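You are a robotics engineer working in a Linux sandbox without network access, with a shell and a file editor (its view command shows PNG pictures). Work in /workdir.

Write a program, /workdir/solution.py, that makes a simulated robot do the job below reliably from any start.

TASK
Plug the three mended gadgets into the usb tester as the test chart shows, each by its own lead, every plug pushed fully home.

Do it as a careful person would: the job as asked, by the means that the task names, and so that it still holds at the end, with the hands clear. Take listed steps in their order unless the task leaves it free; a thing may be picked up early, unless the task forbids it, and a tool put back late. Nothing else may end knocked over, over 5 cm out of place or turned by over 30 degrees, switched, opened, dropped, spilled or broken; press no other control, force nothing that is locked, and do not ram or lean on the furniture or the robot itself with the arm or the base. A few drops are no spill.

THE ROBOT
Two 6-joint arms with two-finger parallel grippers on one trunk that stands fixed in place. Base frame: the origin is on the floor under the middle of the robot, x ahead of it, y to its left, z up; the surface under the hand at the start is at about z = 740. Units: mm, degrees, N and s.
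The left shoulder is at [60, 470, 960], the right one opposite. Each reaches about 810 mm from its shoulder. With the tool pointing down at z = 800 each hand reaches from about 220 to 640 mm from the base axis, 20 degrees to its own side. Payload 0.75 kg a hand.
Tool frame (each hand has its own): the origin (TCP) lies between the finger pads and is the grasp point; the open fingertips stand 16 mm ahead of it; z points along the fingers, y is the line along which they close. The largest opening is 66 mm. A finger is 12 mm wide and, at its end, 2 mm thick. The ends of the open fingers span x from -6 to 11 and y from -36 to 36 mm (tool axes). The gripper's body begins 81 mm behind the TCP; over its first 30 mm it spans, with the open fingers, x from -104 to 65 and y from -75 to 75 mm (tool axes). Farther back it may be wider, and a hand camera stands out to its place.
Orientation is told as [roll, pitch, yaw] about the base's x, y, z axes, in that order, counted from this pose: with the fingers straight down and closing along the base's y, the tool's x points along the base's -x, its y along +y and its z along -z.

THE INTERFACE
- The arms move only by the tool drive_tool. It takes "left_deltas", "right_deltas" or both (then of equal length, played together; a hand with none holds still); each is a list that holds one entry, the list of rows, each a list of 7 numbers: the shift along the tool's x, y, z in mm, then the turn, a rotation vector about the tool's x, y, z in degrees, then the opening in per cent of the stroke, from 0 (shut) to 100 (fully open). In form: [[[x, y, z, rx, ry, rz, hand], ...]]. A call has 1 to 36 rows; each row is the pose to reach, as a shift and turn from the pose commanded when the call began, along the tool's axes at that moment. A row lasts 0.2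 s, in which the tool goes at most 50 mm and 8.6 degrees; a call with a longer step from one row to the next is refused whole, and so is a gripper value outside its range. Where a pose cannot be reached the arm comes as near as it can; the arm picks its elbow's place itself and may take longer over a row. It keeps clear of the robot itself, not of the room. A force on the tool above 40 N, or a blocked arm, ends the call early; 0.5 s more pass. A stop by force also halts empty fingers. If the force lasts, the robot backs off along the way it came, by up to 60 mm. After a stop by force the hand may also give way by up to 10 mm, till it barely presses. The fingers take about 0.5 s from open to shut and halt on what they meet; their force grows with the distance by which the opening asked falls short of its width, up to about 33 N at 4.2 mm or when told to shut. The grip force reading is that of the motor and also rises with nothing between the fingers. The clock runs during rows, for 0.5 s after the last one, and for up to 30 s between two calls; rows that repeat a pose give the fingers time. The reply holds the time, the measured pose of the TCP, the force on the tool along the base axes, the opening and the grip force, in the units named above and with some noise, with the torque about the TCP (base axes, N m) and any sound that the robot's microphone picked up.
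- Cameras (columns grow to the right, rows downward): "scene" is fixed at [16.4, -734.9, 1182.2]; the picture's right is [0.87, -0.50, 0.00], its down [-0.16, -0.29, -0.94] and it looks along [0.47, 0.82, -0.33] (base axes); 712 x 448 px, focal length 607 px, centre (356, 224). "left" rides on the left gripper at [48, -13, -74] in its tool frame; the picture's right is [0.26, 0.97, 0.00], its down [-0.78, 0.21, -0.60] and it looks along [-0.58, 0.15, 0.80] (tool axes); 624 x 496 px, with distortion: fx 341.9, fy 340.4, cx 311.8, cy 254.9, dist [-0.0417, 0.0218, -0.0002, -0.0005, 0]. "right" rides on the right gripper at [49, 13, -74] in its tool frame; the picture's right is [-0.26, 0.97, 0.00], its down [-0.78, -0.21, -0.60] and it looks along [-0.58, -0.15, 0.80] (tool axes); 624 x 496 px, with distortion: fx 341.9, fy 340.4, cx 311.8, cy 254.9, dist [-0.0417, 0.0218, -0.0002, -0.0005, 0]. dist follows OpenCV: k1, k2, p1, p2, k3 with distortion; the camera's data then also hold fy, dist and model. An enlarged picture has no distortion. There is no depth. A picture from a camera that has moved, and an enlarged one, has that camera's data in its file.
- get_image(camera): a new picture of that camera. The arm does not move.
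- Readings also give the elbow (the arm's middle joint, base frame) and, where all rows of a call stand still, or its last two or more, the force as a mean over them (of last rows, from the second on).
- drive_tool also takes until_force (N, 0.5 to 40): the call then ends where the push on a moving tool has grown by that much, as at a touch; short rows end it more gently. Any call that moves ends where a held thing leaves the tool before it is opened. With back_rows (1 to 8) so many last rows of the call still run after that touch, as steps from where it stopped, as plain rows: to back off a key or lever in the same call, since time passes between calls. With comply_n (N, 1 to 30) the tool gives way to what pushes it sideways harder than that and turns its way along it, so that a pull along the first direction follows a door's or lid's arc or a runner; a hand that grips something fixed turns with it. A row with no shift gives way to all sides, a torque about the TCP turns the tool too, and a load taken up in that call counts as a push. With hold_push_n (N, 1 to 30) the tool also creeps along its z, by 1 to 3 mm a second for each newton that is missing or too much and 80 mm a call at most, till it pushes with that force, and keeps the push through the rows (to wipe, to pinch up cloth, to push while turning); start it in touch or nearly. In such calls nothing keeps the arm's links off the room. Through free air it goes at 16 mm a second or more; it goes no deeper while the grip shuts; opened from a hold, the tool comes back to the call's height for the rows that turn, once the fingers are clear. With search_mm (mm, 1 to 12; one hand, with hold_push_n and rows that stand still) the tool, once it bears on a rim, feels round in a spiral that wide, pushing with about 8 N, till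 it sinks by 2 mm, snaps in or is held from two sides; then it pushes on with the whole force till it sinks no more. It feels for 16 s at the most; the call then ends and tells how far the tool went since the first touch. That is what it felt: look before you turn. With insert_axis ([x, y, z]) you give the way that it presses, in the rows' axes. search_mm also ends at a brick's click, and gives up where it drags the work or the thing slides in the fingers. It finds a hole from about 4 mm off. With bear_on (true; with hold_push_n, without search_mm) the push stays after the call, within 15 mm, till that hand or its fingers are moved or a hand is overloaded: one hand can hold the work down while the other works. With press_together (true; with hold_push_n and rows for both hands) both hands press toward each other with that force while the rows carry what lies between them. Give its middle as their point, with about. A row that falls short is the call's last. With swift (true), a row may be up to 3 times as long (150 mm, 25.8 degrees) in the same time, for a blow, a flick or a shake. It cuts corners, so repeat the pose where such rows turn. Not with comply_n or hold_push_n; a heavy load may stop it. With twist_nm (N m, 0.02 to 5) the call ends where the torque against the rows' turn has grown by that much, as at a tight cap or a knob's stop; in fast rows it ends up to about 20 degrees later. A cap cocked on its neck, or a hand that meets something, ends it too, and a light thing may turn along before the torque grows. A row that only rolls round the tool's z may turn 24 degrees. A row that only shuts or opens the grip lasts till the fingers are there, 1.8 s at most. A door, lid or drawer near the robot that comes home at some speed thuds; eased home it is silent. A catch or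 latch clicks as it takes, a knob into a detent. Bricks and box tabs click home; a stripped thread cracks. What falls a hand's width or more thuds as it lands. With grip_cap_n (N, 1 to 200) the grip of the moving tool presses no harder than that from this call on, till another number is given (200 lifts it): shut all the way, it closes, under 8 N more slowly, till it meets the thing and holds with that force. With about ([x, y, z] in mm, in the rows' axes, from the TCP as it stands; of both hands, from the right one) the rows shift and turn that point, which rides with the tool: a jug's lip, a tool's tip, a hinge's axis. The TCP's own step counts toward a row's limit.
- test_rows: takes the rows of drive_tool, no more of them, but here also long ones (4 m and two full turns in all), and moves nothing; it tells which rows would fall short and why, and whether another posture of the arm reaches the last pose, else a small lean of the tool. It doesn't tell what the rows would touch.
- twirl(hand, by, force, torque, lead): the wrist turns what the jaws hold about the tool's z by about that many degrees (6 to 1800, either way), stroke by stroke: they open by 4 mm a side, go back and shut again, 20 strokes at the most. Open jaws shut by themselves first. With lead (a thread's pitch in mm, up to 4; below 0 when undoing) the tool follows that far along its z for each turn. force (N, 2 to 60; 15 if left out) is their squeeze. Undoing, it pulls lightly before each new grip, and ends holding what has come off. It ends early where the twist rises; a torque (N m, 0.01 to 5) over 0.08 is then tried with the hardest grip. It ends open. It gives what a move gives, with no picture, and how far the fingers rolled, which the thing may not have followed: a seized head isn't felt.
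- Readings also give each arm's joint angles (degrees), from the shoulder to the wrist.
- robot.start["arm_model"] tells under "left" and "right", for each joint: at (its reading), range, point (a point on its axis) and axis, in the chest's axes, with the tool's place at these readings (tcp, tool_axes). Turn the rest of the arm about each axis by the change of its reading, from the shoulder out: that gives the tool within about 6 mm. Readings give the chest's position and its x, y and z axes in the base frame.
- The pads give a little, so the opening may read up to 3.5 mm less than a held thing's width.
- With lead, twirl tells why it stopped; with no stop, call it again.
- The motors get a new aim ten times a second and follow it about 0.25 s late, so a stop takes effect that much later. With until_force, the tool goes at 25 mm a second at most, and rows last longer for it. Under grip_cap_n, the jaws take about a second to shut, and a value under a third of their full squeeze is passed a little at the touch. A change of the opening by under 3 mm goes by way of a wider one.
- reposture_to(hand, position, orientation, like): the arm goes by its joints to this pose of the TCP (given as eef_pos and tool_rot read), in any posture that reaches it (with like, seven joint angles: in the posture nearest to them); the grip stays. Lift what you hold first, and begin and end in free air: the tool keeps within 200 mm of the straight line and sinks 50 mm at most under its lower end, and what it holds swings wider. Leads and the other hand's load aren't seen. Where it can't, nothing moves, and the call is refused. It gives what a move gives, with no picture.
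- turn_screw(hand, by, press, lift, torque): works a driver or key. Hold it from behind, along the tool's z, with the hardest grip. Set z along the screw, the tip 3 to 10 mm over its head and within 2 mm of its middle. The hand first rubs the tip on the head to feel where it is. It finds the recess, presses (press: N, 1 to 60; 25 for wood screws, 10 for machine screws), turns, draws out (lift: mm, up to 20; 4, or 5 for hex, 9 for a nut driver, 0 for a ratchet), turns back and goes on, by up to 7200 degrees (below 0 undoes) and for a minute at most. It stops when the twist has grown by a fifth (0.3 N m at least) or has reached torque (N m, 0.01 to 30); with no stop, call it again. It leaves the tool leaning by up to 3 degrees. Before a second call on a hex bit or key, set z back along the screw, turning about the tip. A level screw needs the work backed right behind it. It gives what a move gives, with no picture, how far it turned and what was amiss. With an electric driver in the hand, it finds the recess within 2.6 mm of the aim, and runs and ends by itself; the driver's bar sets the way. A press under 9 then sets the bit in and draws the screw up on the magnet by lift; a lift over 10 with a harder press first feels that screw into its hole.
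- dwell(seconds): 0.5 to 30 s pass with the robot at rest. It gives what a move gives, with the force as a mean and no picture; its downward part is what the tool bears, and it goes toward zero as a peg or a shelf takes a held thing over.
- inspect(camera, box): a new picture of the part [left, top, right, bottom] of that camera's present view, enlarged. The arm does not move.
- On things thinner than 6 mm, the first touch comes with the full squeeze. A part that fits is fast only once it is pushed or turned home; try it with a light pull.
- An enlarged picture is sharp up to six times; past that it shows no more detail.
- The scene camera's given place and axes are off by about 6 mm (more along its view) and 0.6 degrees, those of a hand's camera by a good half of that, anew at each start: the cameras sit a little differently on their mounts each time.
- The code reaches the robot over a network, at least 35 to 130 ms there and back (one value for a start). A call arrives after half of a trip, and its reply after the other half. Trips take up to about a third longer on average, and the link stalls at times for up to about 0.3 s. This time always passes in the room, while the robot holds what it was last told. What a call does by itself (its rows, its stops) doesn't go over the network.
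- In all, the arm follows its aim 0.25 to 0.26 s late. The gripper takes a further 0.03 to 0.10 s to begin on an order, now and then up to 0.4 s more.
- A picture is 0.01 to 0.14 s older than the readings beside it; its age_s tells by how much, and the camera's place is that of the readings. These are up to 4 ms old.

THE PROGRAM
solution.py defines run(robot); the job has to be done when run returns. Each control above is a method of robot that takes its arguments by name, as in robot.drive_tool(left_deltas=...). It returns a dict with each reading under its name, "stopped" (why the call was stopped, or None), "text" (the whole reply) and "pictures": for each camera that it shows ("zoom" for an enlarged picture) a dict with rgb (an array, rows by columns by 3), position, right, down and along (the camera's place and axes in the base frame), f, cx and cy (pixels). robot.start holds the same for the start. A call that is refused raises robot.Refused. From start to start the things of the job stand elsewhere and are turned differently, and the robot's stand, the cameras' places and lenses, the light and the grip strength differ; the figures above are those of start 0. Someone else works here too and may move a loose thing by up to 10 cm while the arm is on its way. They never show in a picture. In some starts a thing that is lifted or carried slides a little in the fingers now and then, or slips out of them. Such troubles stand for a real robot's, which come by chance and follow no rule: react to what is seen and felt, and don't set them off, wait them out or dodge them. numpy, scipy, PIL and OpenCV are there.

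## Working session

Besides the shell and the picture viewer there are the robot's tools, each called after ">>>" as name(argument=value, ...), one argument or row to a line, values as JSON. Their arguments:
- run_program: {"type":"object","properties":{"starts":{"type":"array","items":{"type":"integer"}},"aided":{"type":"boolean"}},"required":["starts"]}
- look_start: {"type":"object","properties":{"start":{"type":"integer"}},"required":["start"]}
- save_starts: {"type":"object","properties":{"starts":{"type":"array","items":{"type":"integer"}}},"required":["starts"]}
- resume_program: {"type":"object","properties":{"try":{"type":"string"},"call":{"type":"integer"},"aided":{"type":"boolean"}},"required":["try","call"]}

Start 0 reads:
t: 0.0
left_eef_pos: [333.3, 118.3, 1051.8]
left_tool_rot: [1.0, 0.8, -0.2]
left_contact_force: [0.5, 0.3, -0.4]
left_wrist_torque: [0.05, 0.0, 0.02]
left_finger_gap: 65.9
left_finger_force: 0.1
left_joint angles: [52.1, 18.4, 0.0, 66.7, 0.1, 96.2, 51.9]
left_elbow: [153.4, 351.7, 1229.2]
right_eef_pos: [317.9, -154.4, 1027.0]
right_tool_rot: [-0.8, 0.7, 0.2]
right_contact_force: [-0.8, -1.0, 1.2]
right_wrist_torque: [-0.04, 0.01, 0.03]
right_finger_gap: 66.1
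right_finger_force: 0.1
right_joint angles: [50.7, 10.2, 0.0, 83.3, 0.1, 87.6, 50.5]
right_elbow: [130.9, -383.0, 1242.7]
chest position: [0.1, 0.0, 960.1]
chest axes: [[1.0, 0.0, 0.0], [0.0, 1.0, 0.0], [0.0, 0.0, 1.0]]
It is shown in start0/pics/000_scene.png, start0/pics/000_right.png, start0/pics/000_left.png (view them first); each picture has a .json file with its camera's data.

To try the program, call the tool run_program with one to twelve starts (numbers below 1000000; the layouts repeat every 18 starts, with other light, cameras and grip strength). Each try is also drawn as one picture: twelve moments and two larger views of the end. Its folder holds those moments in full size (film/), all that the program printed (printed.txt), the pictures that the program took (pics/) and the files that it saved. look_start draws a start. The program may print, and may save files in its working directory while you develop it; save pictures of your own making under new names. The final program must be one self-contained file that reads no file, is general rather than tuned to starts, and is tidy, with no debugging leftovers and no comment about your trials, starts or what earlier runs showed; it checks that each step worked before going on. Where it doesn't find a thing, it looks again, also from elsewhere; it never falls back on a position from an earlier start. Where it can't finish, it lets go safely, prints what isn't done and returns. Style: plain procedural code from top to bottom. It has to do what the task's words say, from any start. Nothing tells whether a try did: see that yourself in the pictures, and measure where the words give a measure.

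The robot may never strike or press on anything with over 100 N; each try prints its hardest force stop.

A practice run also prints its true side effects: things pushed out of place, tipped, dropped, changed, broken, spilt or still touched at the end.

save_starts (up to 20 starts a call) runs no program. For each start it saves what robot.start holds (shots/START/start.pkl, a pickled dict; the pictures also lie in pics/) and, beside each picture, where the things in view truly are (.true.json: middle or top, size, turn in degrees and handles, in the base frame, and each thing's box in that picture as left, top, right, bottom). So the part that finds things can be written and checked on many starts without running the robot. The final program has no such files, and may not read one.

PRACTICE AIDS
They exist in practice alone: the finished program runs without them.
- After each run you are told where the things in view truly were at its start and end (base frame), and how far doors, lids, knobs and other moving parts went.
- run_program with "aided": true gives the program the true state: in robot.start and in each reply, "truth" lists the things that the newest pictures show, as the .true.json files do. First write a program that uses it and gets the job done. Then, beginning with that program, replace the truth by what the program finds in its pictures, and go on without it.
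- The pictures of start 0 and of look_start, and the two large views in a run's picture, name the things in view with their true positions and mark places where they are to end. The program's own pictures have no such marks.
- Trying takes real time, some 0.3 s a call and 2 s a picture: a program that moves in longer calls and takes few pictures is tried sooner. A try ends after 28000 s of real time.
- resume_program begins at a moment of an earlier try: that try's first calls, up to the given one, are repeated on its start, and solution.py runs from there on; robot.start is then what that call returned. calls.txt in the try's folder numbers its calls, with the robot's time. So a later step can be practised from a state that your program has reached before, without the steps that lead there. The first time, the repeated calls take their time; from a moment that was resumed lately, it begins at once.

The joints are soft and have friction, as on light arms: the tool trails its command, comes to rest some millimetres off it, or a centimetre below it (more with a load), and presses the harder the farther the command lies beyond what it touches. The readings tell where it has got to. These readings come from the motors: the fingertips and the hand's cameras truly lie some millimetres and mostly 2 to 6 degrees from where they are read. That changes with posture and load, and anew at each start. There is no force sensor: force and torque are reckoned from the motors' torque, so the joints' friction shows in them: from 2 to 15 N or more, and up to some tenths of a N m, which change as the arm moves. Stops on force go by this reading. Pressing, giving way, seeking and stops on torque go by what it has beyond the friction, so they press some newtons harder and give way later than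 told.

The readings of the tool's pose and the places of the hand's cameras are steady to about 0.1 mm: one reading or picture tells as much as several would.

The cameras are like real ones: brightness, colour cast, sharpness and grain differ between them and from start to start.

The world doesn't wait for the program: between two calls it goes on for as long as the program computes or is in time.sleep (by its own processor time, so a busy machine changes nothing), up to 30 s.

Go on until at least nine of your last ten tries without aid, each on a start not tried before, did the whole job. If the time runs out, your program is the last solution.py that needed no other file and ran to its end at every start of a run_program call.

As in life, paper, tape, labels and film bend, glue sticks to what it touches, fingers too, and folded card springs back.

```bash
cd /workdir; ls -laR . | head -60; cat start0/pics/*.json
```

```text
.:
total 16
drwxr-xr-x  4 agent agent 4096 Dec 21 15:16 .
drwxr-xr-x 22 root  root  4096 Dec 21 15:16 ..
drwxr-xr-x  2 agent agent 4096 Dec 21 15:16 pics
drwxr-xr-x  3 agent agent 4096 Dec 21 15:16 start0

./pics:
total 8
drwxr-xr-x 2 agent agent 4096 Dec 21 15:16 .
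drwxr-xr-x 4 agent agent 4096 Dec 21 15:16 ..

./start0:
total 12
drwxr-xr-x 3 agent agent 4096 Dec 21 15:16 .
drwxr-xr-x 4 agent agent 4096 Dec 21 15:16 ..
drwxr-xr-x 2 agent agent 4096 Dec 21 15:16 pics

./start0/pics:
total 1228
drwxr-xr-x 2 agent agent   4096 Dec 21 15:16 .
drwxr-xr-x 3 agent agent   4096 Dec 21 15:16 ..
-rw-r--r-- 1 agent agent    276 Jan  1  1970 000_left.json
-rw-r--r-- 1 agent agent 365794 Jan  1  1970 000_left.png
-rw-r--r-- 1 agent agent    278 Jan  1  1970 000_right.json
-rw-r--r-- 1 agent agent 409787 Jan  1  1970 000_right.png
-rw-r--r-- 1 agent agent    194 Jan  1  1970 000_scene.json
-rw-r--r-- 1 agent agent 451311 Jan  1  1970 000_scene.png
{"position": [286.0, 105.3, 1127.2], "right": [-0.2525, 0.9673, 0.0202], "down": [0.7852, 0.1927, 0.5886], "along": [0.5655, 0.1645, -0.8081], "f": 341.9, "cx": 311.8, "cy": 254.9, "fy": 340.4, "dist": [-0.0417, 0.0218, -0.0002, -0.0005, 0], "model": "radial", "age_s": 0.113}{"position": [270.1, -140.4, 1101.9], "right": [0.2532, 0.9672, -0.0166], "down": [0.784, -0.1951, 0.5893], "along": [0.5668, -0.1623, -0.8078], "f": 341.9, "cx": 311.8, "cy": 254.9, "fy": 340.4, "dist": [-0.0417, 0.0218, -0.0002, -0.0005, 0], "model": "radial", "age_s": 0.111}{"position": [16.4, -734.9, 1182.2], "right": [0.8687, -0.4953, 0.0], "down": [-0.164, -0.2876, -0.9436], "along": [0.4674, 0.8197, -0.331], "f": 606.8, "cx": 356.0, "cy": 224.0, "age_s": 0.096}
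```

View /workdir/start0/pics/000_scene.png

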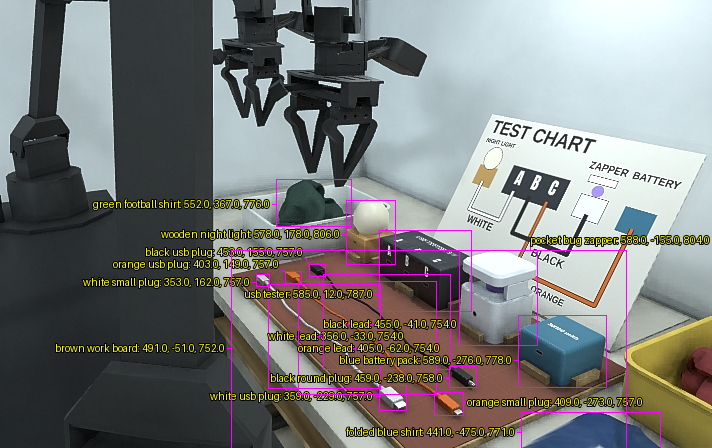

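View /workdir/start0/pics/000_right.png

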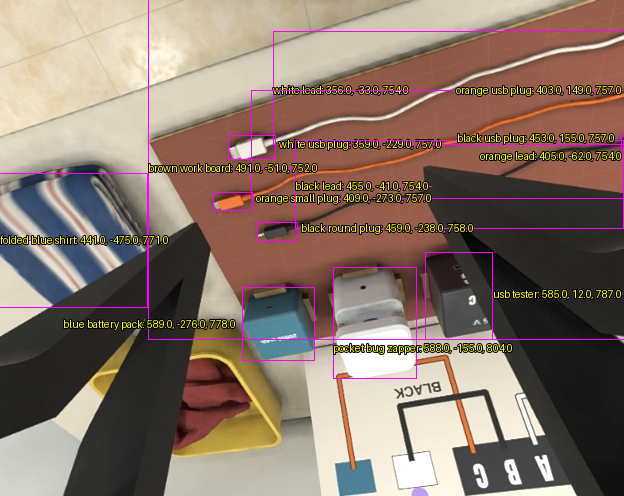

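View /workdir/start0/pics/000_left.png

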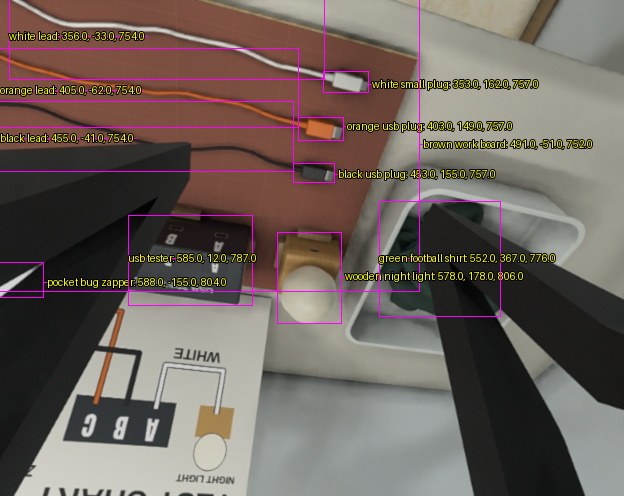

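>>> save_starts(
  starts=[0,1,2,3,4,5,6,7,8,9,10,11,12,13,14,15,16,17],
)

```text
shots/0: start.pkl, pics/000_scene.true.json, pics/000_right.true.json, pics/000_left.true.json
shots/1: start.pkl, pics/000_scene.true.json, pics/000_right.true.json, pics/000_left.true.json
shots/2: start.pkl, pics/000_scene.true.json, pics/000_right.true.json, pics/000_left.true.json
shots/3: start.pkl, pics/000_scene.true.json, pics/000_right.true.json, pics/000_left.true.json
shots/4: start.pkl, pics/000_scene.true.json, pics/000_right.true.json, pics/000_left.true.json
shots/5: start.pkl, pics/000_scene.true.json, pics/000_right.true.json, pics/000_left.true.json
shots/6: start.pkl, pics/000_scene.true.json, pics/000_right.true.json, pics/000_left.true.json
shots/7: start.pkl, pics/000_scene.true.json, pics/000_right.true.json, pics/000_left.true.json
shots/8: start.pkl, pics/000_scene.true.json, pics/000_right.true.json, pics/000_left.true.json
shots/9: start.pkl, pics/000_scene.true.json, pics/000_right.true.json, pics/000_left.true.json
shots/10: start.pkl, pics/000_scene.true.json, pics/000_right.true.json, pics/000_left.true.json
shots/11: start.pkl, pics/000_scene.true.json, pics/000_right.true.json, pics/000_left.true.json
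shots/12: start.pkl, pics/000_scene.true.json, pics/000_right.true.json, pics/000_left.true.json
shots/13: start.pkl, pics/000_scene.true.json, pics/000_right.true.json, pics/000_left.true.json
shots/14: start.pkl, pics/000_scene.true.json, pics/000_right.true.json, pics/000_left.true.json
shots/15: start.pkl, pics/000_scene.true.json, pics/000_right.true.json, pics/000_left.true.json
shots/16: start.pkl, pics/000_scene.true.json, pics/000_right.true.json, pics/000_left.true.json
shots/17: start.pkl, pics/000_scene.true.json, pics/000_right.true.json, pics/000_left.true.json
```

```bash
cd /workdir; nproc; free -g; python3 -c "import cv2, numpy, scipy, sys; print(cv2.__version__, numpy.__version__, scipy.__version__, sys.version)"; pip list 2>/dev/null | head -50
```

```text
2
               total        used        free      shared  buff/cache   available
Mem:               3           0           3           0           0           3
Swap:              0           0           0
4.12.0 2.3.5 1.16.1 3.13.15 (main, Aug  5 2026, 12:25:43) [GCC 15.3.0]
```

```bash
cd /workdir; cat shots/0/pics/000_scene.true.json; echo; python3 -c "
import pickle
s=pickle.load(open('shots/0/start.pkl','rb'))
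for k,v in s.items():
    if k=='pictures':
        for c,p in v.items(): print(c,{a:(b if a!='rgb' else b.shape) for a,b in p.items()})
    else: print(k,repr(v))
"
```

```text
{"time_s": 0.0, "things": [{"name": "white lead", "centre": [356.0, -33.0, 754.0], "corners": [[358.0, -208.0, 757.0], [353.0, 142.0, 757.0], [353.0, 142.0, 757.0], [358.0, -208.0, 757.0]], "top_z": 757.0, "box": [268, 284, 380, 388]}, {"name": "white small plug", "centre": [353.0, 162.0, 757.0], "size": [13.0, 10.0, 44.0], "yaw": 1.0, "tilt": 90, "foot_top_z": [752.0, 762.0], "box": [256, 274, 269, 286]}, {"name": "white usb plug", "centre": [359.0, -229.0, 757.0], "size": [16.0, 11.0, 47.0], "yaw": -179.0, "tilt": 90, "foot_top_z": [752.0, 763.0], "box": [379, 385, 406, 410]}, {"name": "orange lead", "centre": [405.0, -62.0, 754.0], "corners": [[409.0, -252.0, 757.0], [403.0, 128.0, 757.0], [403.0, 128.0, 757.0], [409.0, -252.0, 757.0]], "top_z": 757.0, "box": [298, 281, 436, 394]}, {"name": "orange usb plug", "centre": [403.0, 149.0, 757.0], "size": [16.0, 11.0, 47.0], "yaw": 1.0, "tilt": 90, "foot_top_z": [752.0, 763.0], "box": [285, 271, 301, 283]}, {"name": "orange small plug", "centre": [409.0, -273.0, 757.0], "size": [13.0, 10.0, 44.0], "yaw": -179.0, "tilt": 90, "foot_top_z": [752.0, 762.0], "box": [434, 392, 463, 415]}, {"name": "black lead", "centre": [455.0, -41.0, 754.0], "corners": [[458.0, -217.0, 758.0], [453.0, 133.0, 757.0], [453.0, 133.0, 757.0], [458.0, -217.0, 758.0]], "top_z": 758.0, "box": [323, 274, 450, 369]}, {"name": "black usb plug", "centre": [453.0, 155.0, 757.0], "size": [16.0, 11.0, 47.0], "yaw": 1.0, "tilt": 90, "foot_top_z": [752.0, 763.0], "box": [309, 264, 325, 276]}, {"name": "black round plug", "centre": [459.0, -238.0, 758.0], "size": [12.0, 12.0, 48.0], "yaw":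 -179.0, "tilt": 90, "foot_top_z": [752.0, 764.0], "box": [449, 366, 476, 387]}, {"name": "brown work board", "centre": [491.0, -51.0, 752.0], "size": [560.0, 340.0, 24.0], "yaw": -89.0, "tilt": 0, "foot_top_z": [740.0, 764.0], "box": [231, 250, 626, 448]}, {"name": "pocket bug zapper", "centre": [588.0, -155.0, 804.0], "size": [80.0, 80.0, 105.0], "yaw": -89.0, "tilt": 0, "foot_top_z": [752.0, 857.0], "box": [459, 250, 537, 345]}, {"name": "wooden night light", "centre": [578.0, 178.0, 806.0], "size": [70.0, 70.0, 109.0], "yaw": -89.0, "tilt": 0, "foot_top_z": [752.0, 861.0], "box": [346, 200, 395, 264]}, {"name": "usb tester", "centre": [585.0, 12.0, 787.0], "size": [170.0, 80.0, 70.0], "yaw": -89.0, "tilt": 0, "foot_top_z": [752.0, 822.0], "box": [379, 230, 471, 311]}, {"name": "blue battery pack", "centre": [589.0, -276.0, 778.0], "size": [75.0, 80.0, 52.0], "yaw": -89.0, "tilt": 0, "foot_top_z": [752.0, 804.0], "box": [518, 315, 606, 387]}, {"name": "folded blue shirt", "centre": [441.0, -475.0, 771.0], "size": [189.0, 229.0, 21.0], "yaw": -89.0, "tilt": 0, "foot_top_z": [761.0, 782.0], "box": [521, 412, 660, 448]}, {"name": "green football shirt", "centre": [552.0, 367.0, 776.0], "corners": [[647.0, 334.0, 747.0], [580.0, 461.0, 751.0], [448.0, 368.0, 757.0], [535.0, 265.0, 746.0]], "top_z": 855.0, "box": [276, 179, 351, 226]}]}
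stopped None
text 't: 0.0\nleft_eef_pos: [333.3, 118.3, 1051.8]\nleft_tool_rot: [1.0, 0.8, -0.2]\nleft_contact_force: [0.5, 0.3, -0.4]\nleft_wrist_torque: [0.05, 0.0, 0.02]\nleft_finger_gap: 65.9\nleft_finger_force: 0.1\nleft_joint angles: [52.1, 18.4, 0.0, 66.7, 0.1, 96.2, 51.9]\nleft_elbow: [153.4, 351.7, 1229.2]\nright_eef_pos: [317.9, -154.4, 1027.0]\nright_tool_rot: [-0.8, 0.7, 0.2]\nright_contact_force: [-0.8, -1.0, 1.2]\nright_wrist_torque: [-0.04, 0.01, 0.03]\nright_finger_gap: 66.1\nright_finger_force: 0.1\nright_joint angles: [50.7, 10.2, 0.0, 83.3, 0.1, 87.6, 50.5]\nright_elbow: [130.9, -383.0, 1242.7]\nchest position: [0.1, 0.0, 960.1]\nchest axes: [[1.0, 0.0, 0.0], [0.0, 1.0, 0.0], [0.0, 0.0, 1.0]]'
t 0.0
left_eef_pos [333.3, 118.3, 1051.8]
left_tool_rot [1.0, 0.8, -0.2]
left_contact_force [0.5, 0.3, -0.4]
left_wrist_torque [0.05, 0.0, 0.02]
left_finger_gap 65.9
left_finger_force 0.1
left_joint angles [52.1, 18.4, 0.0, 66.7, 0.1, 96.2, 51.9]
left_elbow [153.4, 351.7, 1229.2]
right_eef_pos [317.9, -154.4, 1027.0]
right_tool_rot [-0.8, 0.7, 0.2]
right_contact_force [-0.8, -1.0, 1.2]
right_wrist_torque [-0.04, 0.01, 0.03]
right_finger_gap 66.1
right_finger_force 0.1
right_joint angles [50.7, 10.2, 0.0, 83.3, 0.1, 87.6, 50.5]
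right_elbow [130.9, -383.0, 1242.7]
chest position [0.1, 0.0, 960.1]
chest axes [[1.0, 0.0, 0.0], [0.0, 1.0, 0.0], [0.0, 0.0, 1.0]]
scene {'position': array([  16.4, -734.9, 1182.2]), 'right': array([ 0.8687, -0.4953,  0.    ]), 'down': array([-0.164 , -0.2876, -0.9436]), 'along': array([ 0.4674,  0.8197, -0.331 ]), 'f': 606.8, 'cx': 356.0, 'cy': 224.0, 'age_s': 0.096, 'rgb': (448, 712, 3)}
right {'position': array([ 270.1, -140.4, 1101.9]), 'right': array([ 0.2532,  0.9672, -0.0166]), 'down': array([ 0.784 , -0.1951,  0.5893]), 'along': array([ 0.5668, -0.1623, -0.8078]), 'f': 341.9, 'cx': 311.8, 'cy': 254.9, 'fy': 340.4, 'dist': array([-0.0417,  0.0218, -0.0002, -0.0005,  0.    ]), 'model': 'radial', 'age_s': 0.111, 'rgb': (496, 624, 3)}
left {'position': array([ 286. ,  105.3, 1127.2]), 'right': array([-0.2525,  0.9673,  0.0202]), 'down': array([0.7852, 0.1927, 0.5886]), 'along': array([ 0.5655,  0.1645, -0.8081]), 'f': 341.9, 'cx': 311.8, 'cy': 254.9, 'fy': 340.4, 'dist': array([-0.0417,  0.0218, -0.0002, -0.0005,  0.    ]), 'model': 'radial', 'age_s': 0.113, 'rgb': (496, 624, 3)}
arm_model {'left': {'at': [52.13, 18.44, 0.0, 66.68, 0.07, 96.22, 51.9], 'range': [[-175.0, 175.0], [-104.0, 70.0], [0.0, 0.0], [2.0, 178.0], [-175.0, 175.0], [-105.0, 126.0], [-175.0, 175.0]], 'point': [[60.0, 470.0, -48.1], [60.0, 470.0, 0.0], [60.0, 470.0, 0.0], [152.9, 350.5, 265.8], [275.2, 193.2, 282.8], [336.4, 114.5, 291.3], [334.8, 116.4, 186.6]], 'axis': [[0.0, 0.0, -1.0], [0.7894, 0.6138, 0.0], [0.0, 0.0, 0.0], [0.7894, 0.6138, 0.0], [-0.6116, 0.7866, -0.0852], [0.7895, 0.6138, -0.0012], [0.0153, -0.0177, 0.9997]], 'slides': [False, False, False, False, False, False, False], 'tcp': [333.4, 118.1, 91.6], 'tool_axes': [[-0.9999, 0.0032, 0.0145], [0.0034, 0.9998, 0.0176], [-0.0145,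 0.0177, -0.9997]]}, 'right': {'at': [50.67, 10.19, 0.0, 83.29, 0.1, 87.59, 50.45], 'range': [[-175.0, 175.0], [-104.0, 70.0], [0.0, 0.0], [2.0, 178.0], [-175.0, 175.0], [-105.0, 126.0], [-175.0, 175.0]], 'point': [[60.0, -470.0, -48.0], [60.0, -470.0, 0.0], [60.0, -470.0, 0.0], [130.8, -383.6, 284.7], [257.3, -229.2, 272.6], [320.6, -152.0, 266.5], [319.2, -153.4, 161.8]], 'axis': [[0.0, 0.0, 1.0], [-0.7735, 0.6338, 0.0], [0.0, 0.0, 0.0], [-0.7735, 0.6338, 0.0], [0.6326, 0.7721, -0.0607], [-0.7735, 0.6338, 0.0017], [-0.0132, -0.0133, -0.9998]], 'slides': [False, False, False, False, False, False, False], 'tcp': [318.0, -154.6, 66.8], 'tool_axes': [[-0.9999, -0.0029, 0.0124], [-0.0031, 0.9999, -0.0133], [-0.0124, -0.0133, -0.9998]]}}
```

```bash
cd /workdir; mkdir -p v; python3 -c "
import cv2,numpy as np
for j in range(3):
    ims=[cv2.imread(f'shots/{i}/pics/000_scene.png') for i in range(6*j,6*j+6)]
    cv2.imwrite(f'v/m{j}.png',np.vstack([np.hstack(ims[k:k+2]) for k in (0,2,4)]))
"
```

```text
(no output)
```

View /workdir/v/m0.png

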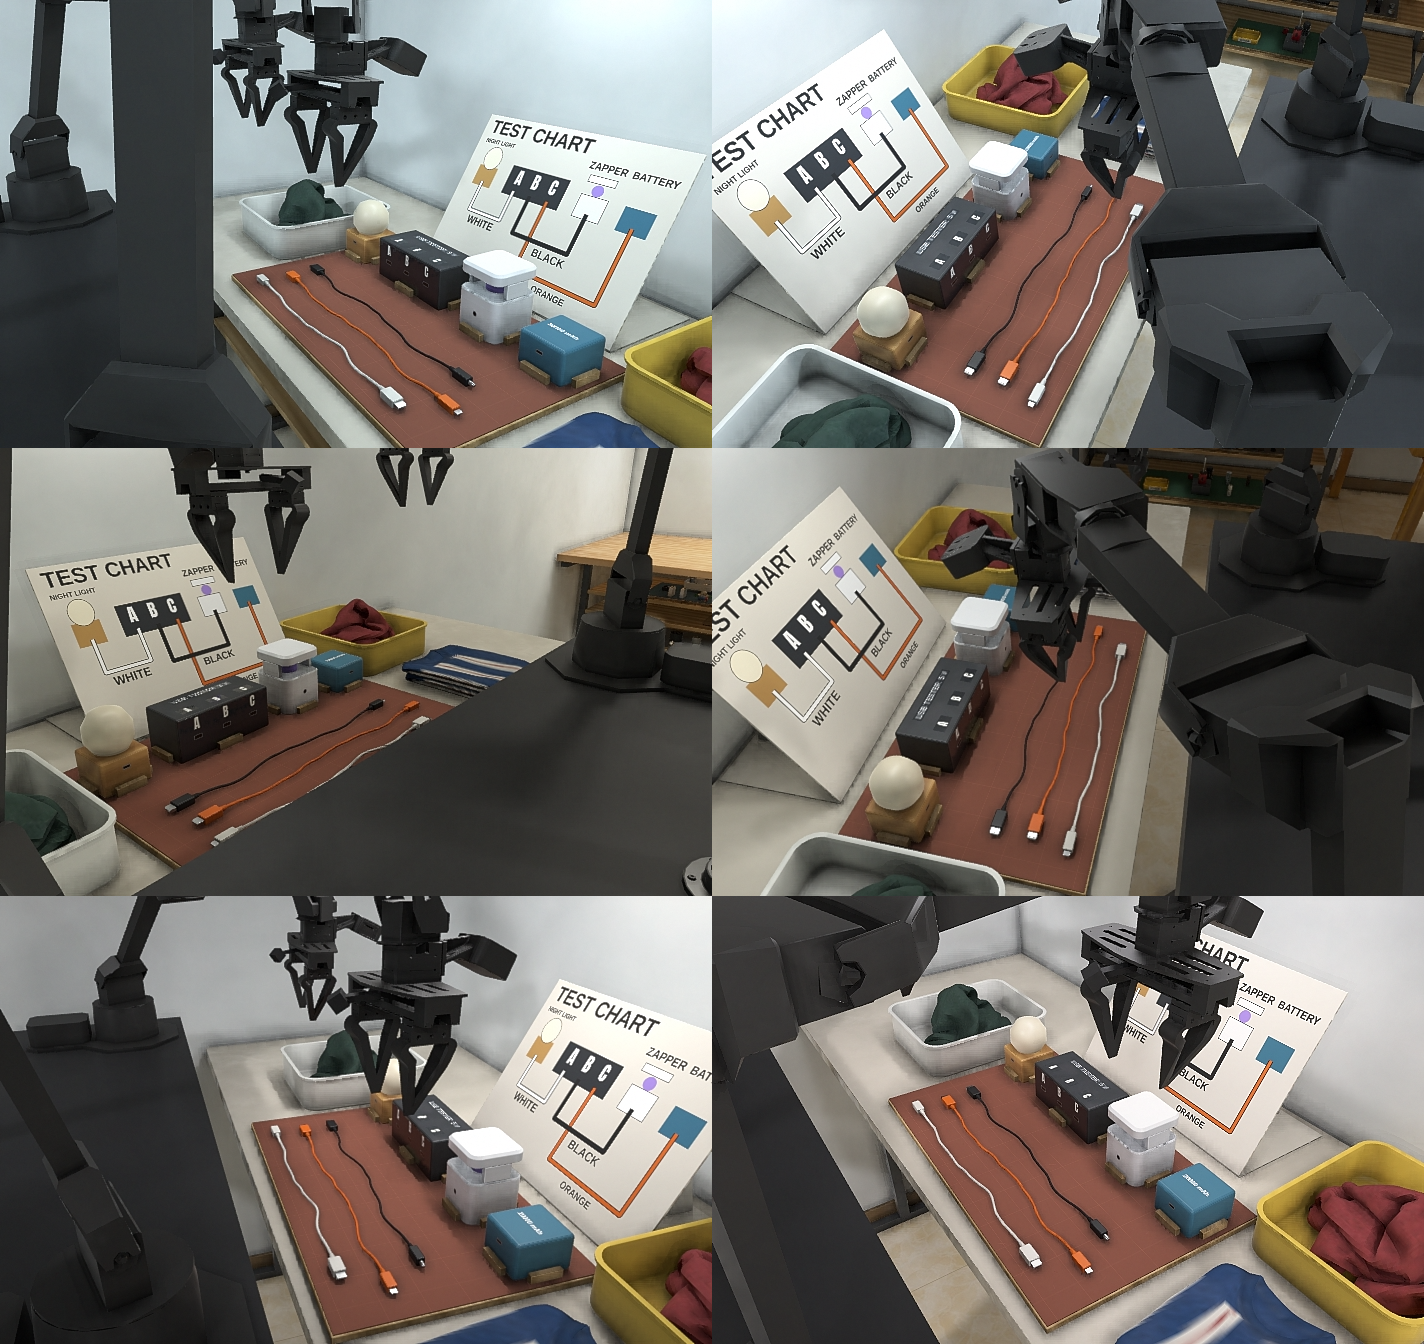

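View /workdir/v/m1.png

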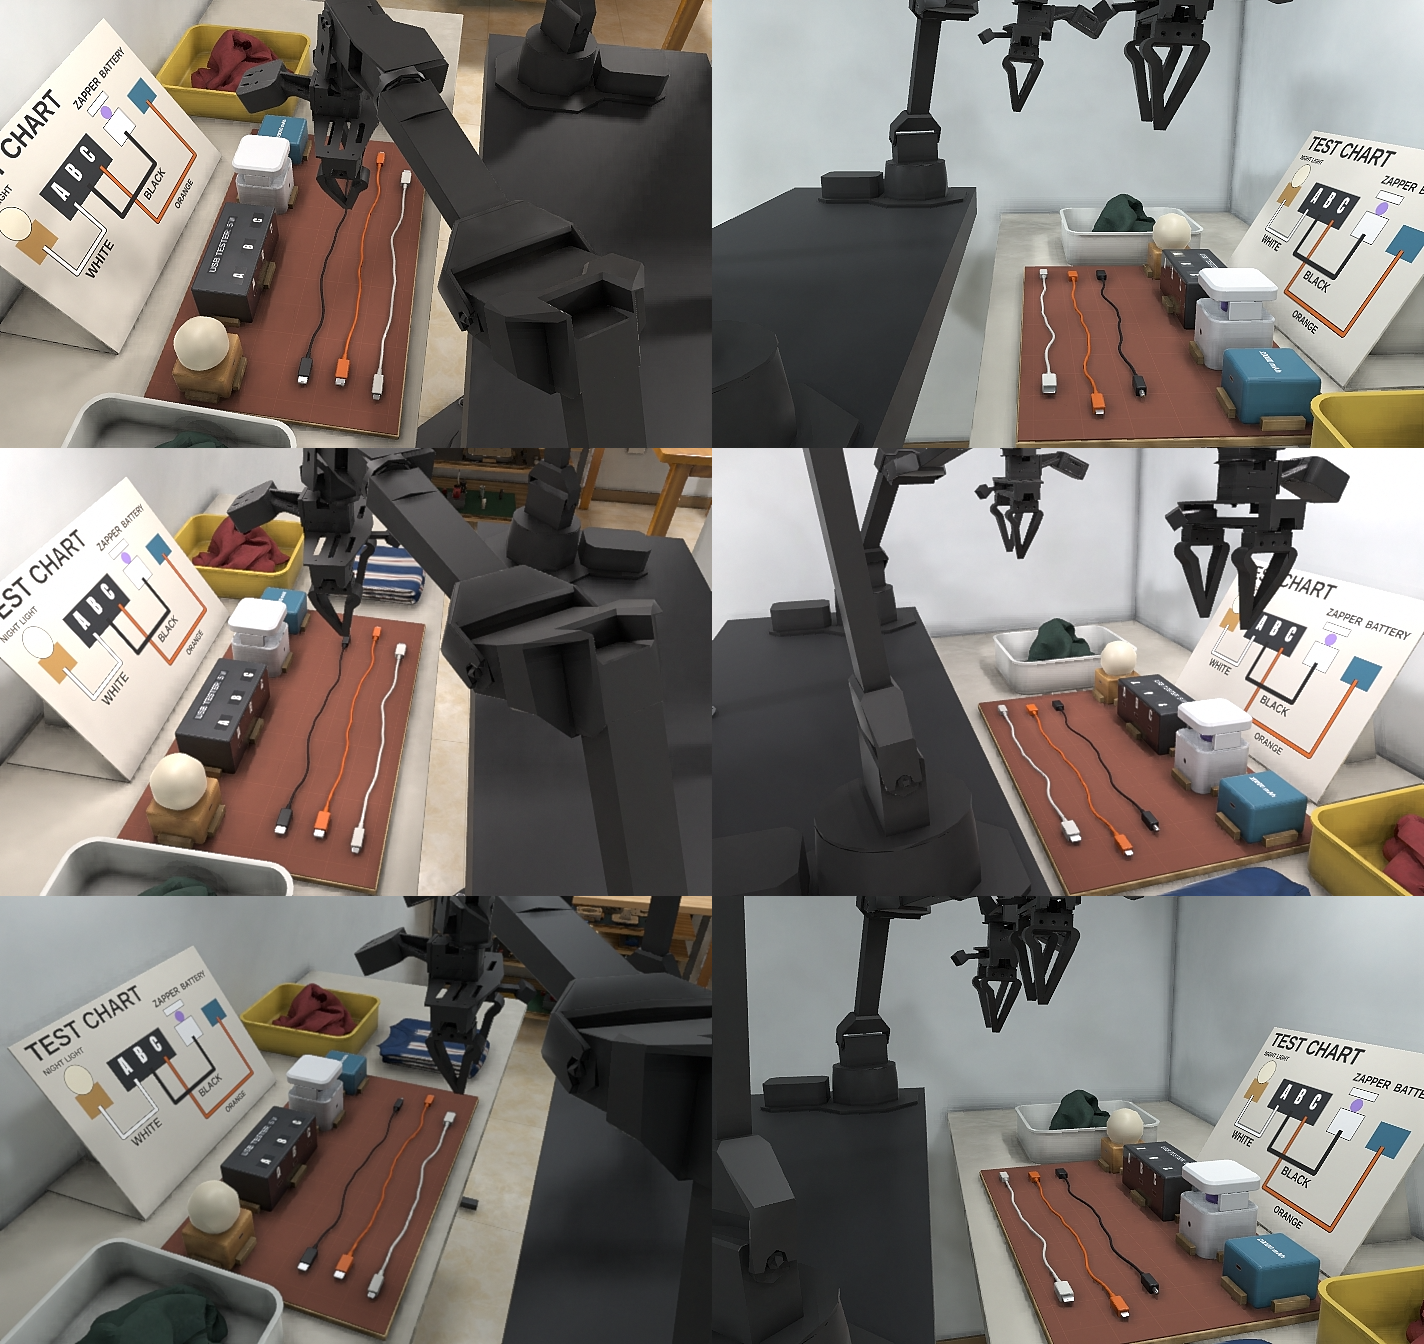

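View /workdir/v/m2.png

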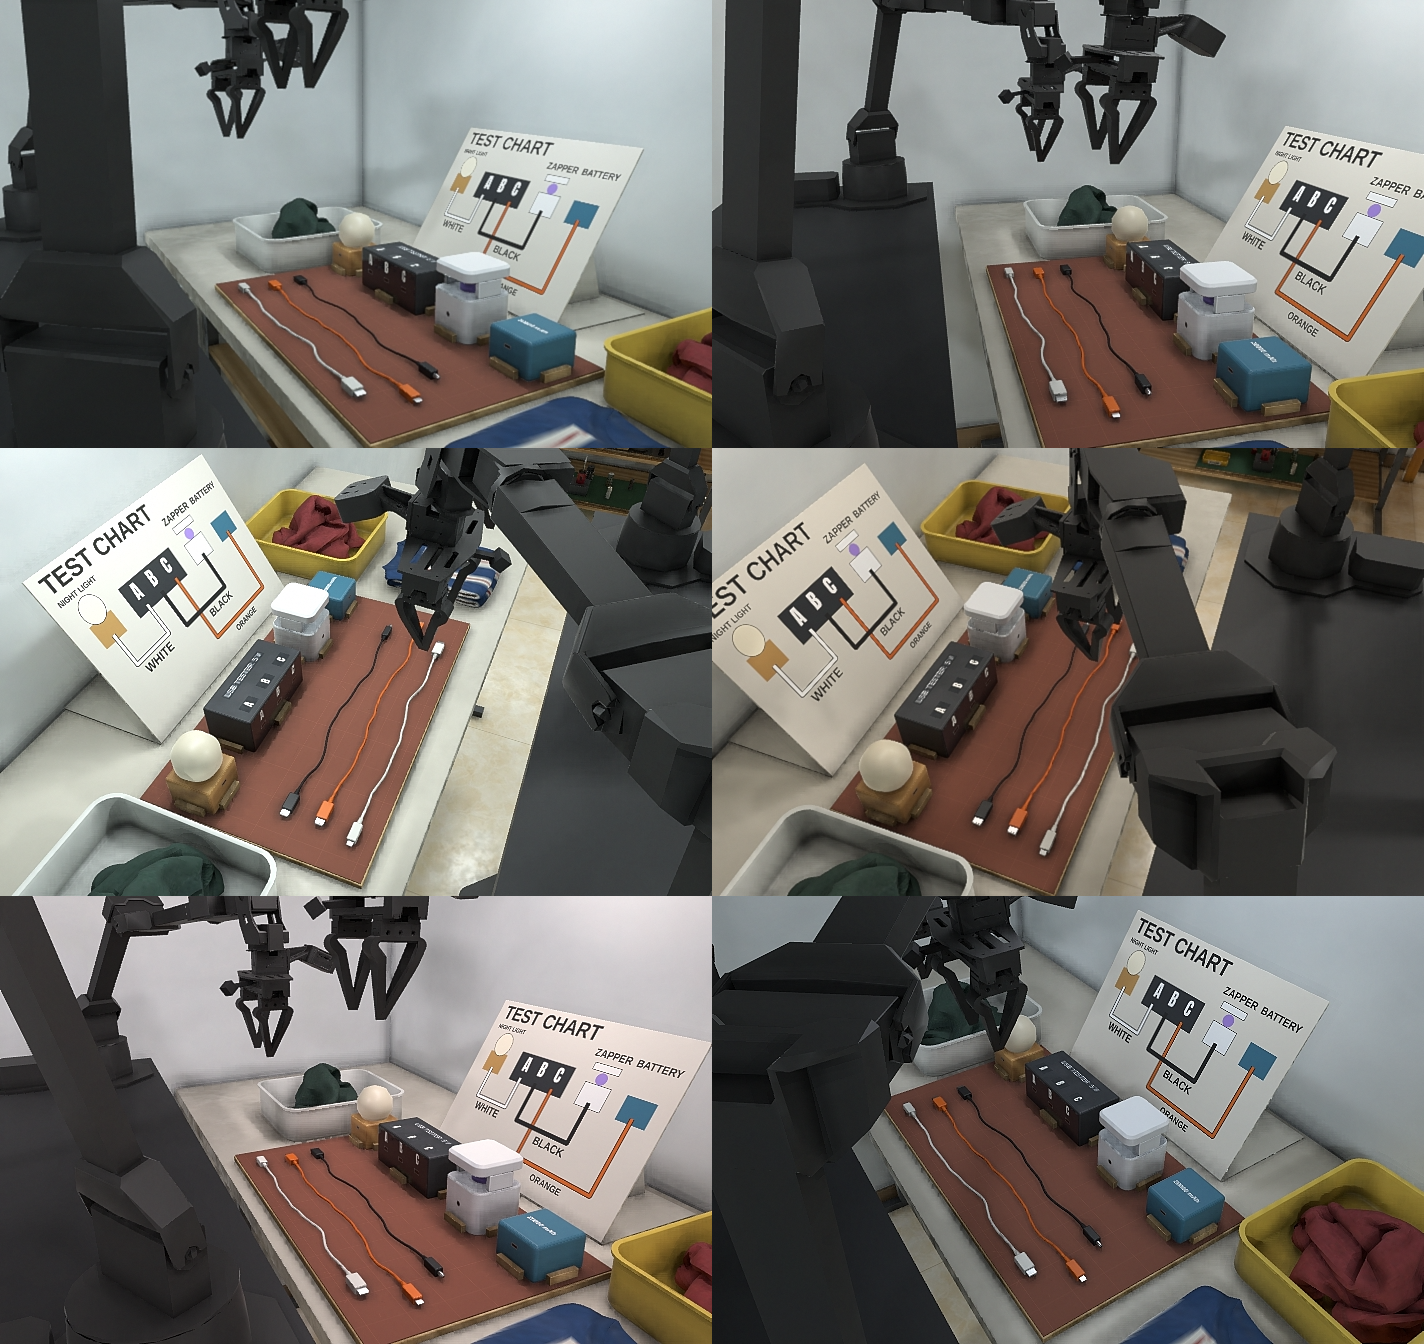

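```bash
cd /workdir; python3 -c "
import json,pickle,numpy as np
names=['brown work board','usb tester','wooden night light','pocket bug zapper','blue battery pack','white small plug','white usb plug','orange usb plug','orange small plug','black usb plug','black round plug']
for i in range(18):
    T={}
    for c in ['scene','left','right']:
        for t in json.load(open(f'shots/{i}/pics/000_{c}.true.json'))['things']: T[t['name']]=t
    s=pickle.load(open(f'shots/{i}/start.pkl','rb'))
    b=T['brown work board']; a=np.radians(b['yaw']+90); R=np.array([[np.cos(a),-np.sin(a)],[np.sin(a),np.cos(a)]])
    print(i,b['centre'],b['yaw'],b['size'],s['chest position'],s['left_eef_pos'],s['right_eef_pos'],s['pictures']['left']['f'])
    print('    ',' '.join('%s'%((np.round(R.T@(np.array(T[n]['centre'][:2])-b['centre'][:2])).astype(int).tolist()+[int(T[n]['yaw']-b['yaw'])]) if n in T else None) for n in names[1:]))
"
```

```text
0 [491.0, -51.0, 752.0] -89.0 [560.0, 340.0, 24.0] [0.1, 0.0, 960.1] [333.3, 118.3, 1051.8] [317.9, -154.4, 1027.0] 341.9
     [95, 61, 0] [91, 227, 0] [95, -106, 0] [94, -227, 0] [-134, 215, 90] [-135, -176, -90] [-84, 202, 90] [-86, -221, -90] [-34, 207, 90] [-35, -186, -90]
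1 [451.0, 2.0, 752.0] -91.0 [560.0, 340.0, 24.0] [-0.1, -0.1, 959.7] [264.3, 119.9, 1083.6] [363.6, -205.7, 1010.3] 341.9
     [95, 63, 0] [89, 229, 0] [96, -104, 0] [97, -225, 0] [-136, 215, 90] [-133, -177, 270] [-86, 202, 90] [-83, -220, 270] [-36, 206, 90] [-34, -187, 270]
2 [410.0, -57.0, 752.0] -90.0 [560.0, 340.0, 24.0] [-0.1, 0.2, 960.1] [277.2, 84.4, 1062.6] [323.1, -266.5, 1107.4] 341.9
     [94, 63, 0] [88, 229, 0] [95, -104, 0] [96, -225, 0] [-137, 215, 90] [-134, -177, -90] [-87, 201, 90] [-84, -220, -90] [-37, 207, 90] [-34, -187, -90]
3 [449.0, -52.0, 752.0] -91.0 [560.0, 340.0, 24.0] [0.1, -0.1, 959.8] [340.8, 91.9, 1022.7] [309.0, -172.9, 1098.2] 341.9
     [94, 62, 0] [89, 228, 0] [95, -105, 0] [95, -226, 0] [-136, 215, 90] [-135, -177, 270] [-87, 201, 90] [-84, -221, 270] [-36, 206, 90] [-35, -188, 270]
4 [424.0, -155.0, 752.0] -91.0 [560.0, 340.0, 24.0] [-0.1, 0.1, 960.0] [351.6, 25.1, 987.3] [323.2, -402.3, 1015.2] 341.9
     [95, 62, 0] [90, 228, 0] [95, -105, 0] [94, -226, 0] [-135, 216, 90] [-136, -176, 270] [-85, 202, 90] [-85, -221, 270] [-35, 206, 90] [-36, -187, 270]
5 [482.0, -102.0, 752.0] -92.0 [560.0, 340.0, 24.0] [-0.0, -0.2, 960.0] [343.1, 82.7, 1009.2] [411.9, -378.0, 1075.4] 341.9
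     [95, 61, 0] [90, 227, 0] [95, -106, 0] [94, -227, 0] [-135, 215, 90] [-136, -176, 270] [-85, 201, 90] [-86, -220, 270] [-35, 206, 90] [-36, -186, 270]
6 [429.0, -54.0, 752.0] -89.0 [560.0, 340.0, 24.0] [-0.1, -0.1, 959.9] [348.9, 48.5, 1017.4] [391.0, -289.5, 1027.9] 341.9
     [94, 62, 0] [88, 228, 0] [95, -105, 0] [96, -226, 0] [-136, 214, 90] [-134, -178, -90] [-87, 201, 90] [-84, -222, -90] [-36, 206, 90] [-34, -187, -90]
7 [452.0, -47.0, 752.0] -91.0 [560.0, 340.0, 24.0] [-0.1, 0.2, 959.9] [283.7, 53.6, 1057.3] [408.8, -292.0, 1063.6] 341.9
     [95, 62, 0] [90, 228, 0] [95, -105, 0] [94, -226, 0] [-135, 216, 90] [-136, -175, 270] [-85, 202, 90] [-86, -220, 270] [-35, 206, 90] [-36, -187, 270]
8 [440.0, -53.0, 752.0] -92.0 [560.0, 340.0, 24.0] [0.1, 0.1, 960.0] [348.3, 57.2, 1032.4] [364.8, -203.0, 1036.0] 341.9
     [95, 61, 0] [90, 227, 0] [95, -106, 0] [95, -227, 0] [-136, 214, 90] [-135, -177, 270] [-85, 201, 90] [-85, -221, 270] [-35, 206, 90] [-35, -187, 270]
9 [400.0, -156.0, 752.0] -91.0 [560.0, 340.0, 24.0] [0.1, -0.0, 960.1] [288.9, 10.4, 1052.0] [381.0, -433.2, 1046.7] 341.9
     [95, 62, 0] [91, 228, 0] [94, -105, 0] [94, -226, 0] [-134, 216, 90] [-136, -175, 270] [-85, 202, 90] [-86, -220, 270] [-35, 206, 90] [-37, -187, 270]
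10 [477.0, -51.0, 752.0] -90.0 [560.0, 340.0, 24.0] [-0.2, 0.1, 960.2] [278.0, 81.5, 1053.5] [310.4, -169.2, 1051.7] 341.9
     [95, 61, 0] [91, 227, 0] [94, -106, 0] [94, -227, 0] [-134, 216, 90] [-136, -176, 270] [-84, 202, 90] [-86, -220, 270] [-34, 206, 90] [-36, -187, 270]
11 [447.0, -47.0, 752.0] -88.0 [560.0, 340.0, 24.0] [-0.1, -0.2, 960.1] [284.3, 54.5, 1037.5] [306.8, -176.2, 1090.0] 341.9
     [95, 63, 0] [89, 229, 0] [95, -104, 0] [96, -225, 0] [-136, 215, 90] [-134, -176, -90] [-85, 201, 90] [-84, -220, -90] [-36, 206, 90] [-34, -187, -90]
12 [479.0, -47.0, 752.0] -90.0 [560.0, 340.0, 24.0] [-0.1, 0.0, 960.2] [332.2, 121.6, 1029.9] [295.5, -194.6, 1112.5] 341.9
     [95, 62, 0] [91, 228, 0] [95, -105, 0] [94, -226, 0] [-134, 216, 90] [-136, -176, 270] [-84, 202, 90] [-86, -220, 270] [-34, 207, 90] [-36, -186, 270]
13 [431.0, -45.0, 752.0] -90.0 [560.0, 340.0, 24.0] [-0.0, -0.1, 960.0] [335.4, 110.9, 988.5] [368.4, -196.6, 1036.0] 341.9
     [95, 62, 0] [89, 228, 0] [96, -105, 0] [97, -226, 0] [-136, 214, 90] [-134, -177, -90] [-86, 201, 90] [-83, -221, -90] [-36, 206, 90] [-34, -187, -90]
14 [504.0, 43.0, 752.0] -89.0 [560.0, 340.0, 24.0] [-0.2, 0.1, 960.0] [316.5, 159.7, 1065.2] [322.2, -144.8, 1041.0] 341.9
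     [95, 62, 0] [91, 228, 0] [95, -105, 0] [94, -226, 0] [-134, 216, 90] [-136, -176, -90] [-84, 203, 90] [-86, -220, -90] [-34, 207, 90] [-35, -186, -90]
15 [443.0, -49.0, 752.0] -92.0 [560.0, 340.0, 24.0] [0.2, -0.2, 960.0] [285.3, 47.7, 1039.1] [364.3, -264.9, 1066.4] 341.9
     [95, 62, 0] [89, 228, 0] [96, -105, 0] [96, -226, 0] [-136, 214, 90] [-134, -177, 270] [-86, 201, 90] [-84, -221, 270] [-36, 206, 90] [-34, -187, 270]
16 [423.0, -153.0, 752.0] -90.0 [560.0, 340.0, 24.0] [-0.1, 0.0, 960.1] [287.9, -15.0, 987.0] [298.7, -341.0, 1092.1] 341.9
     [96, 61, 0] [91, 227, 0] [95, -106, 0] [95, -227, 0] [-134, 215, 90] [-135, -176, 270] [-84, 201, 90] [-85, -220, 270] [-34, 206, 90] [-35, -187, 270]
17 [442.0, -44.0, 752.0] -89.0 [560.0, 340.0, 24.0] [-0.1, -0.1, 960.0] [335.6, 111.8, 1047.6] [306.9, -175.6, 1092.1] 341.9
     [95, 61, 0] [91, 227, 0] [95, -106, 0] [94, -227, 0] [-134, 215, 90] [-135, -177, -90] [-83, 201, 90] [-86, -221, -90] [-33, 207, 90] [-35, -187, -90]
```

```bash
cd /workdir; python3 -c "
import cv2,numpy as np
for j in range(1):
    ims=[np.hstack([cv2.imread(f'shots/{i}/pics/000_{c}.png')[::-1,::-1] for c in ('left','right')]) for i in (3,7,16)]
    cv2.imwrite(f'v/m{j}.png',np.vstack(ims))
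"
```

```text
(no output)
```

View /workdir/v/m0.png

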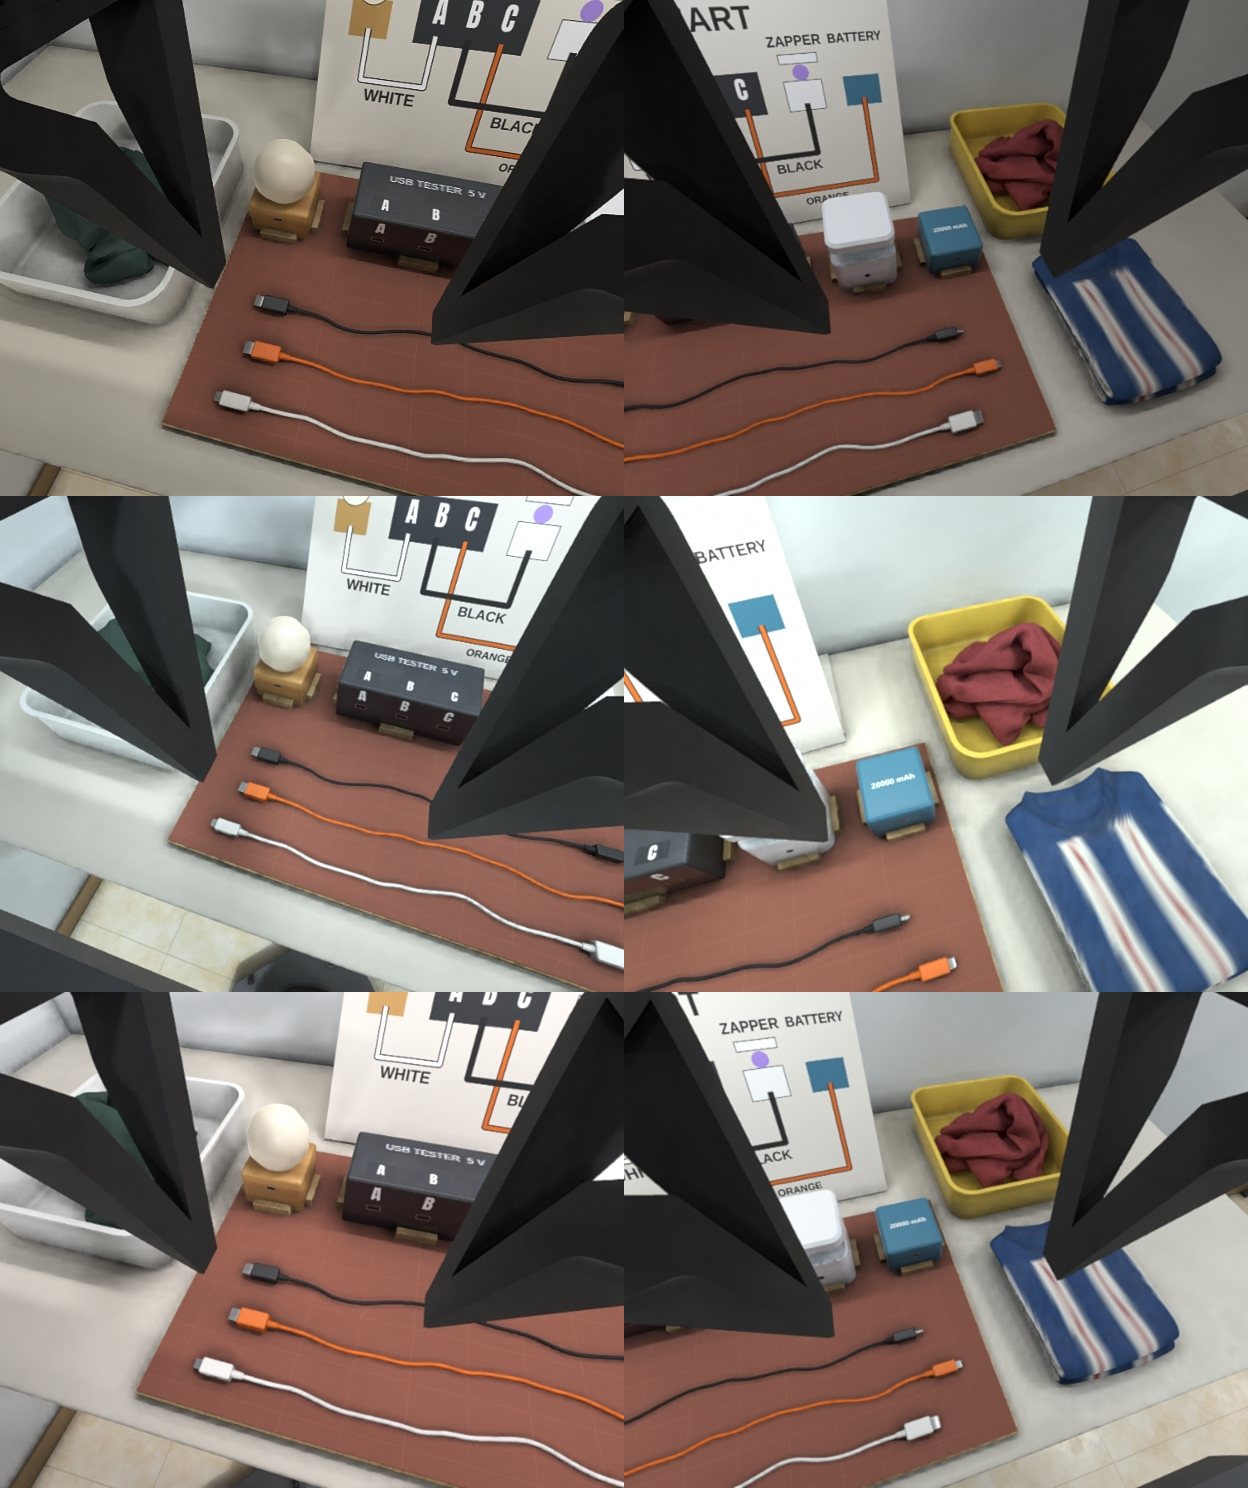

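```bash
cd /workdir; mkdir -p dev; cat > dev/base0.py <<'EOF'
import numpy as np, cv2, pickle, os, time
from scipy.spatial.transform import Rotation as Rot
R0=np.diag([-1.,1,-1])
def rot(rpy): return Rot.from_euler('xyz',rpy,degrees=True).as_matrix()@R0
CMD={}
LOG=[]
def keep(r,tag=''):
    LOG.append((tag,r)); return r
def init(robot):
    for h in ('left','right'):
        CMD[h]=[np.array(robot.start[h+'_eef_pos'],float),rot(robot.start[h+'_tool_rot']),100]
def rows_to(h,p,R,g,step=30,ang=7,hold=0):
    p0,Ra,g0=CMD[h]
    d=Ra.T@(np.array(p)-p0); w=Rot.from_matrix(Ra.T@R).as_rotvec(degrees=True)
    n=int(max(1,np.ceil(np.linalg.norm(d)/step),np.ceil(np.linalg.norm(w)/ang)))
    rows=[[*map(float,d*k/n),*map(float,w*k/n),g] for k in range(1,n+1)]
    return rows+[rows[-1]]*hold
def move(robot,h,p,R=None,g=None,step=30,ang=7,hold=0,**kw):
    R=CMD[h][1] if R is None else R; g=CMD[h][2] if g is None else g
    rows=rows_to(h,p,R,g,step,ang,hold)
    r=robot.drive_tool(**{h+'_deltas':[rows]},**kw)
    CMD[h]=[np.array(p,float),R,g]
    e=Rot.from_matrix(rot(r[h+'_tool_rot'])@R.T).as_rotvec(degrees=True)
    print('move',h,np.round(p,1),'err',np.round(np.array(r[h+'_eef_pos'])-p,1),np.round(e,1),'F',r[h+'_contact_force'],'gap',r[h+'_finger_gap'],r['stopped'],list(r['pictures']),'t',r['t'])
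    return keep(r,'move')
def dump(name='log.pkl'):
    pickle.dump(LOG,open(name,'wb'))
EOF
cat > dev/e1.py <<'EOF'
def run(robot):
    print(os.getcwd(), os.listdir('.'), os.path.exists('/workdir/dev'))
    init(robot)
    T={t['name']:t for t in robot.start['truth']} if isinstance(robot.start['truth'],list) else robot.start['truth']
    print(type(robot.start['truth']), list(T))
    b=np.array(T['brown work board']['centre'])
    r=move(robot,'right',[330,-330,1000],rot([0,0,0]))
    print(r['text'])
    r=move(robot,'left',[b[0]-30,b[1]+228,860],rot([0,-25,0]))
    r=move(robot,'left',[b[0]+5,b[1]+228,805],rot([0,-25,0]))
    r=keep(robot.inspect(camera='left',box=[208,100,416,265]),'zoom'); print(r['text']); print({k:v for k,v in r['pictures']['zoom'].items() if k!='rgb'}, r['pictures']['zoom']['rgb'].shape)
    r=move(robot,'left',[b[0]+5,b[1]+112,805],rot([0,-25,0]))
    r=keep(robot.inspect(camera='left',box=[208,100,416,265]),'zoom')
    r=keep(robot.get_image(camera='left'),'img'); print(r['text'])
    r=keep(robot.get_image(camera='scene'),'img')
    r=keep(robot.dwell(seconds=0.5)); print(r['text'])
    r=keep(robot.test_rows(left_deltas=[[[0,-300,0,0,0,0,100]]])); print(r)
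    dump()
EOF
cat dev/base0.py dev/e1.py > solution.py
```

```text
(no output)
```

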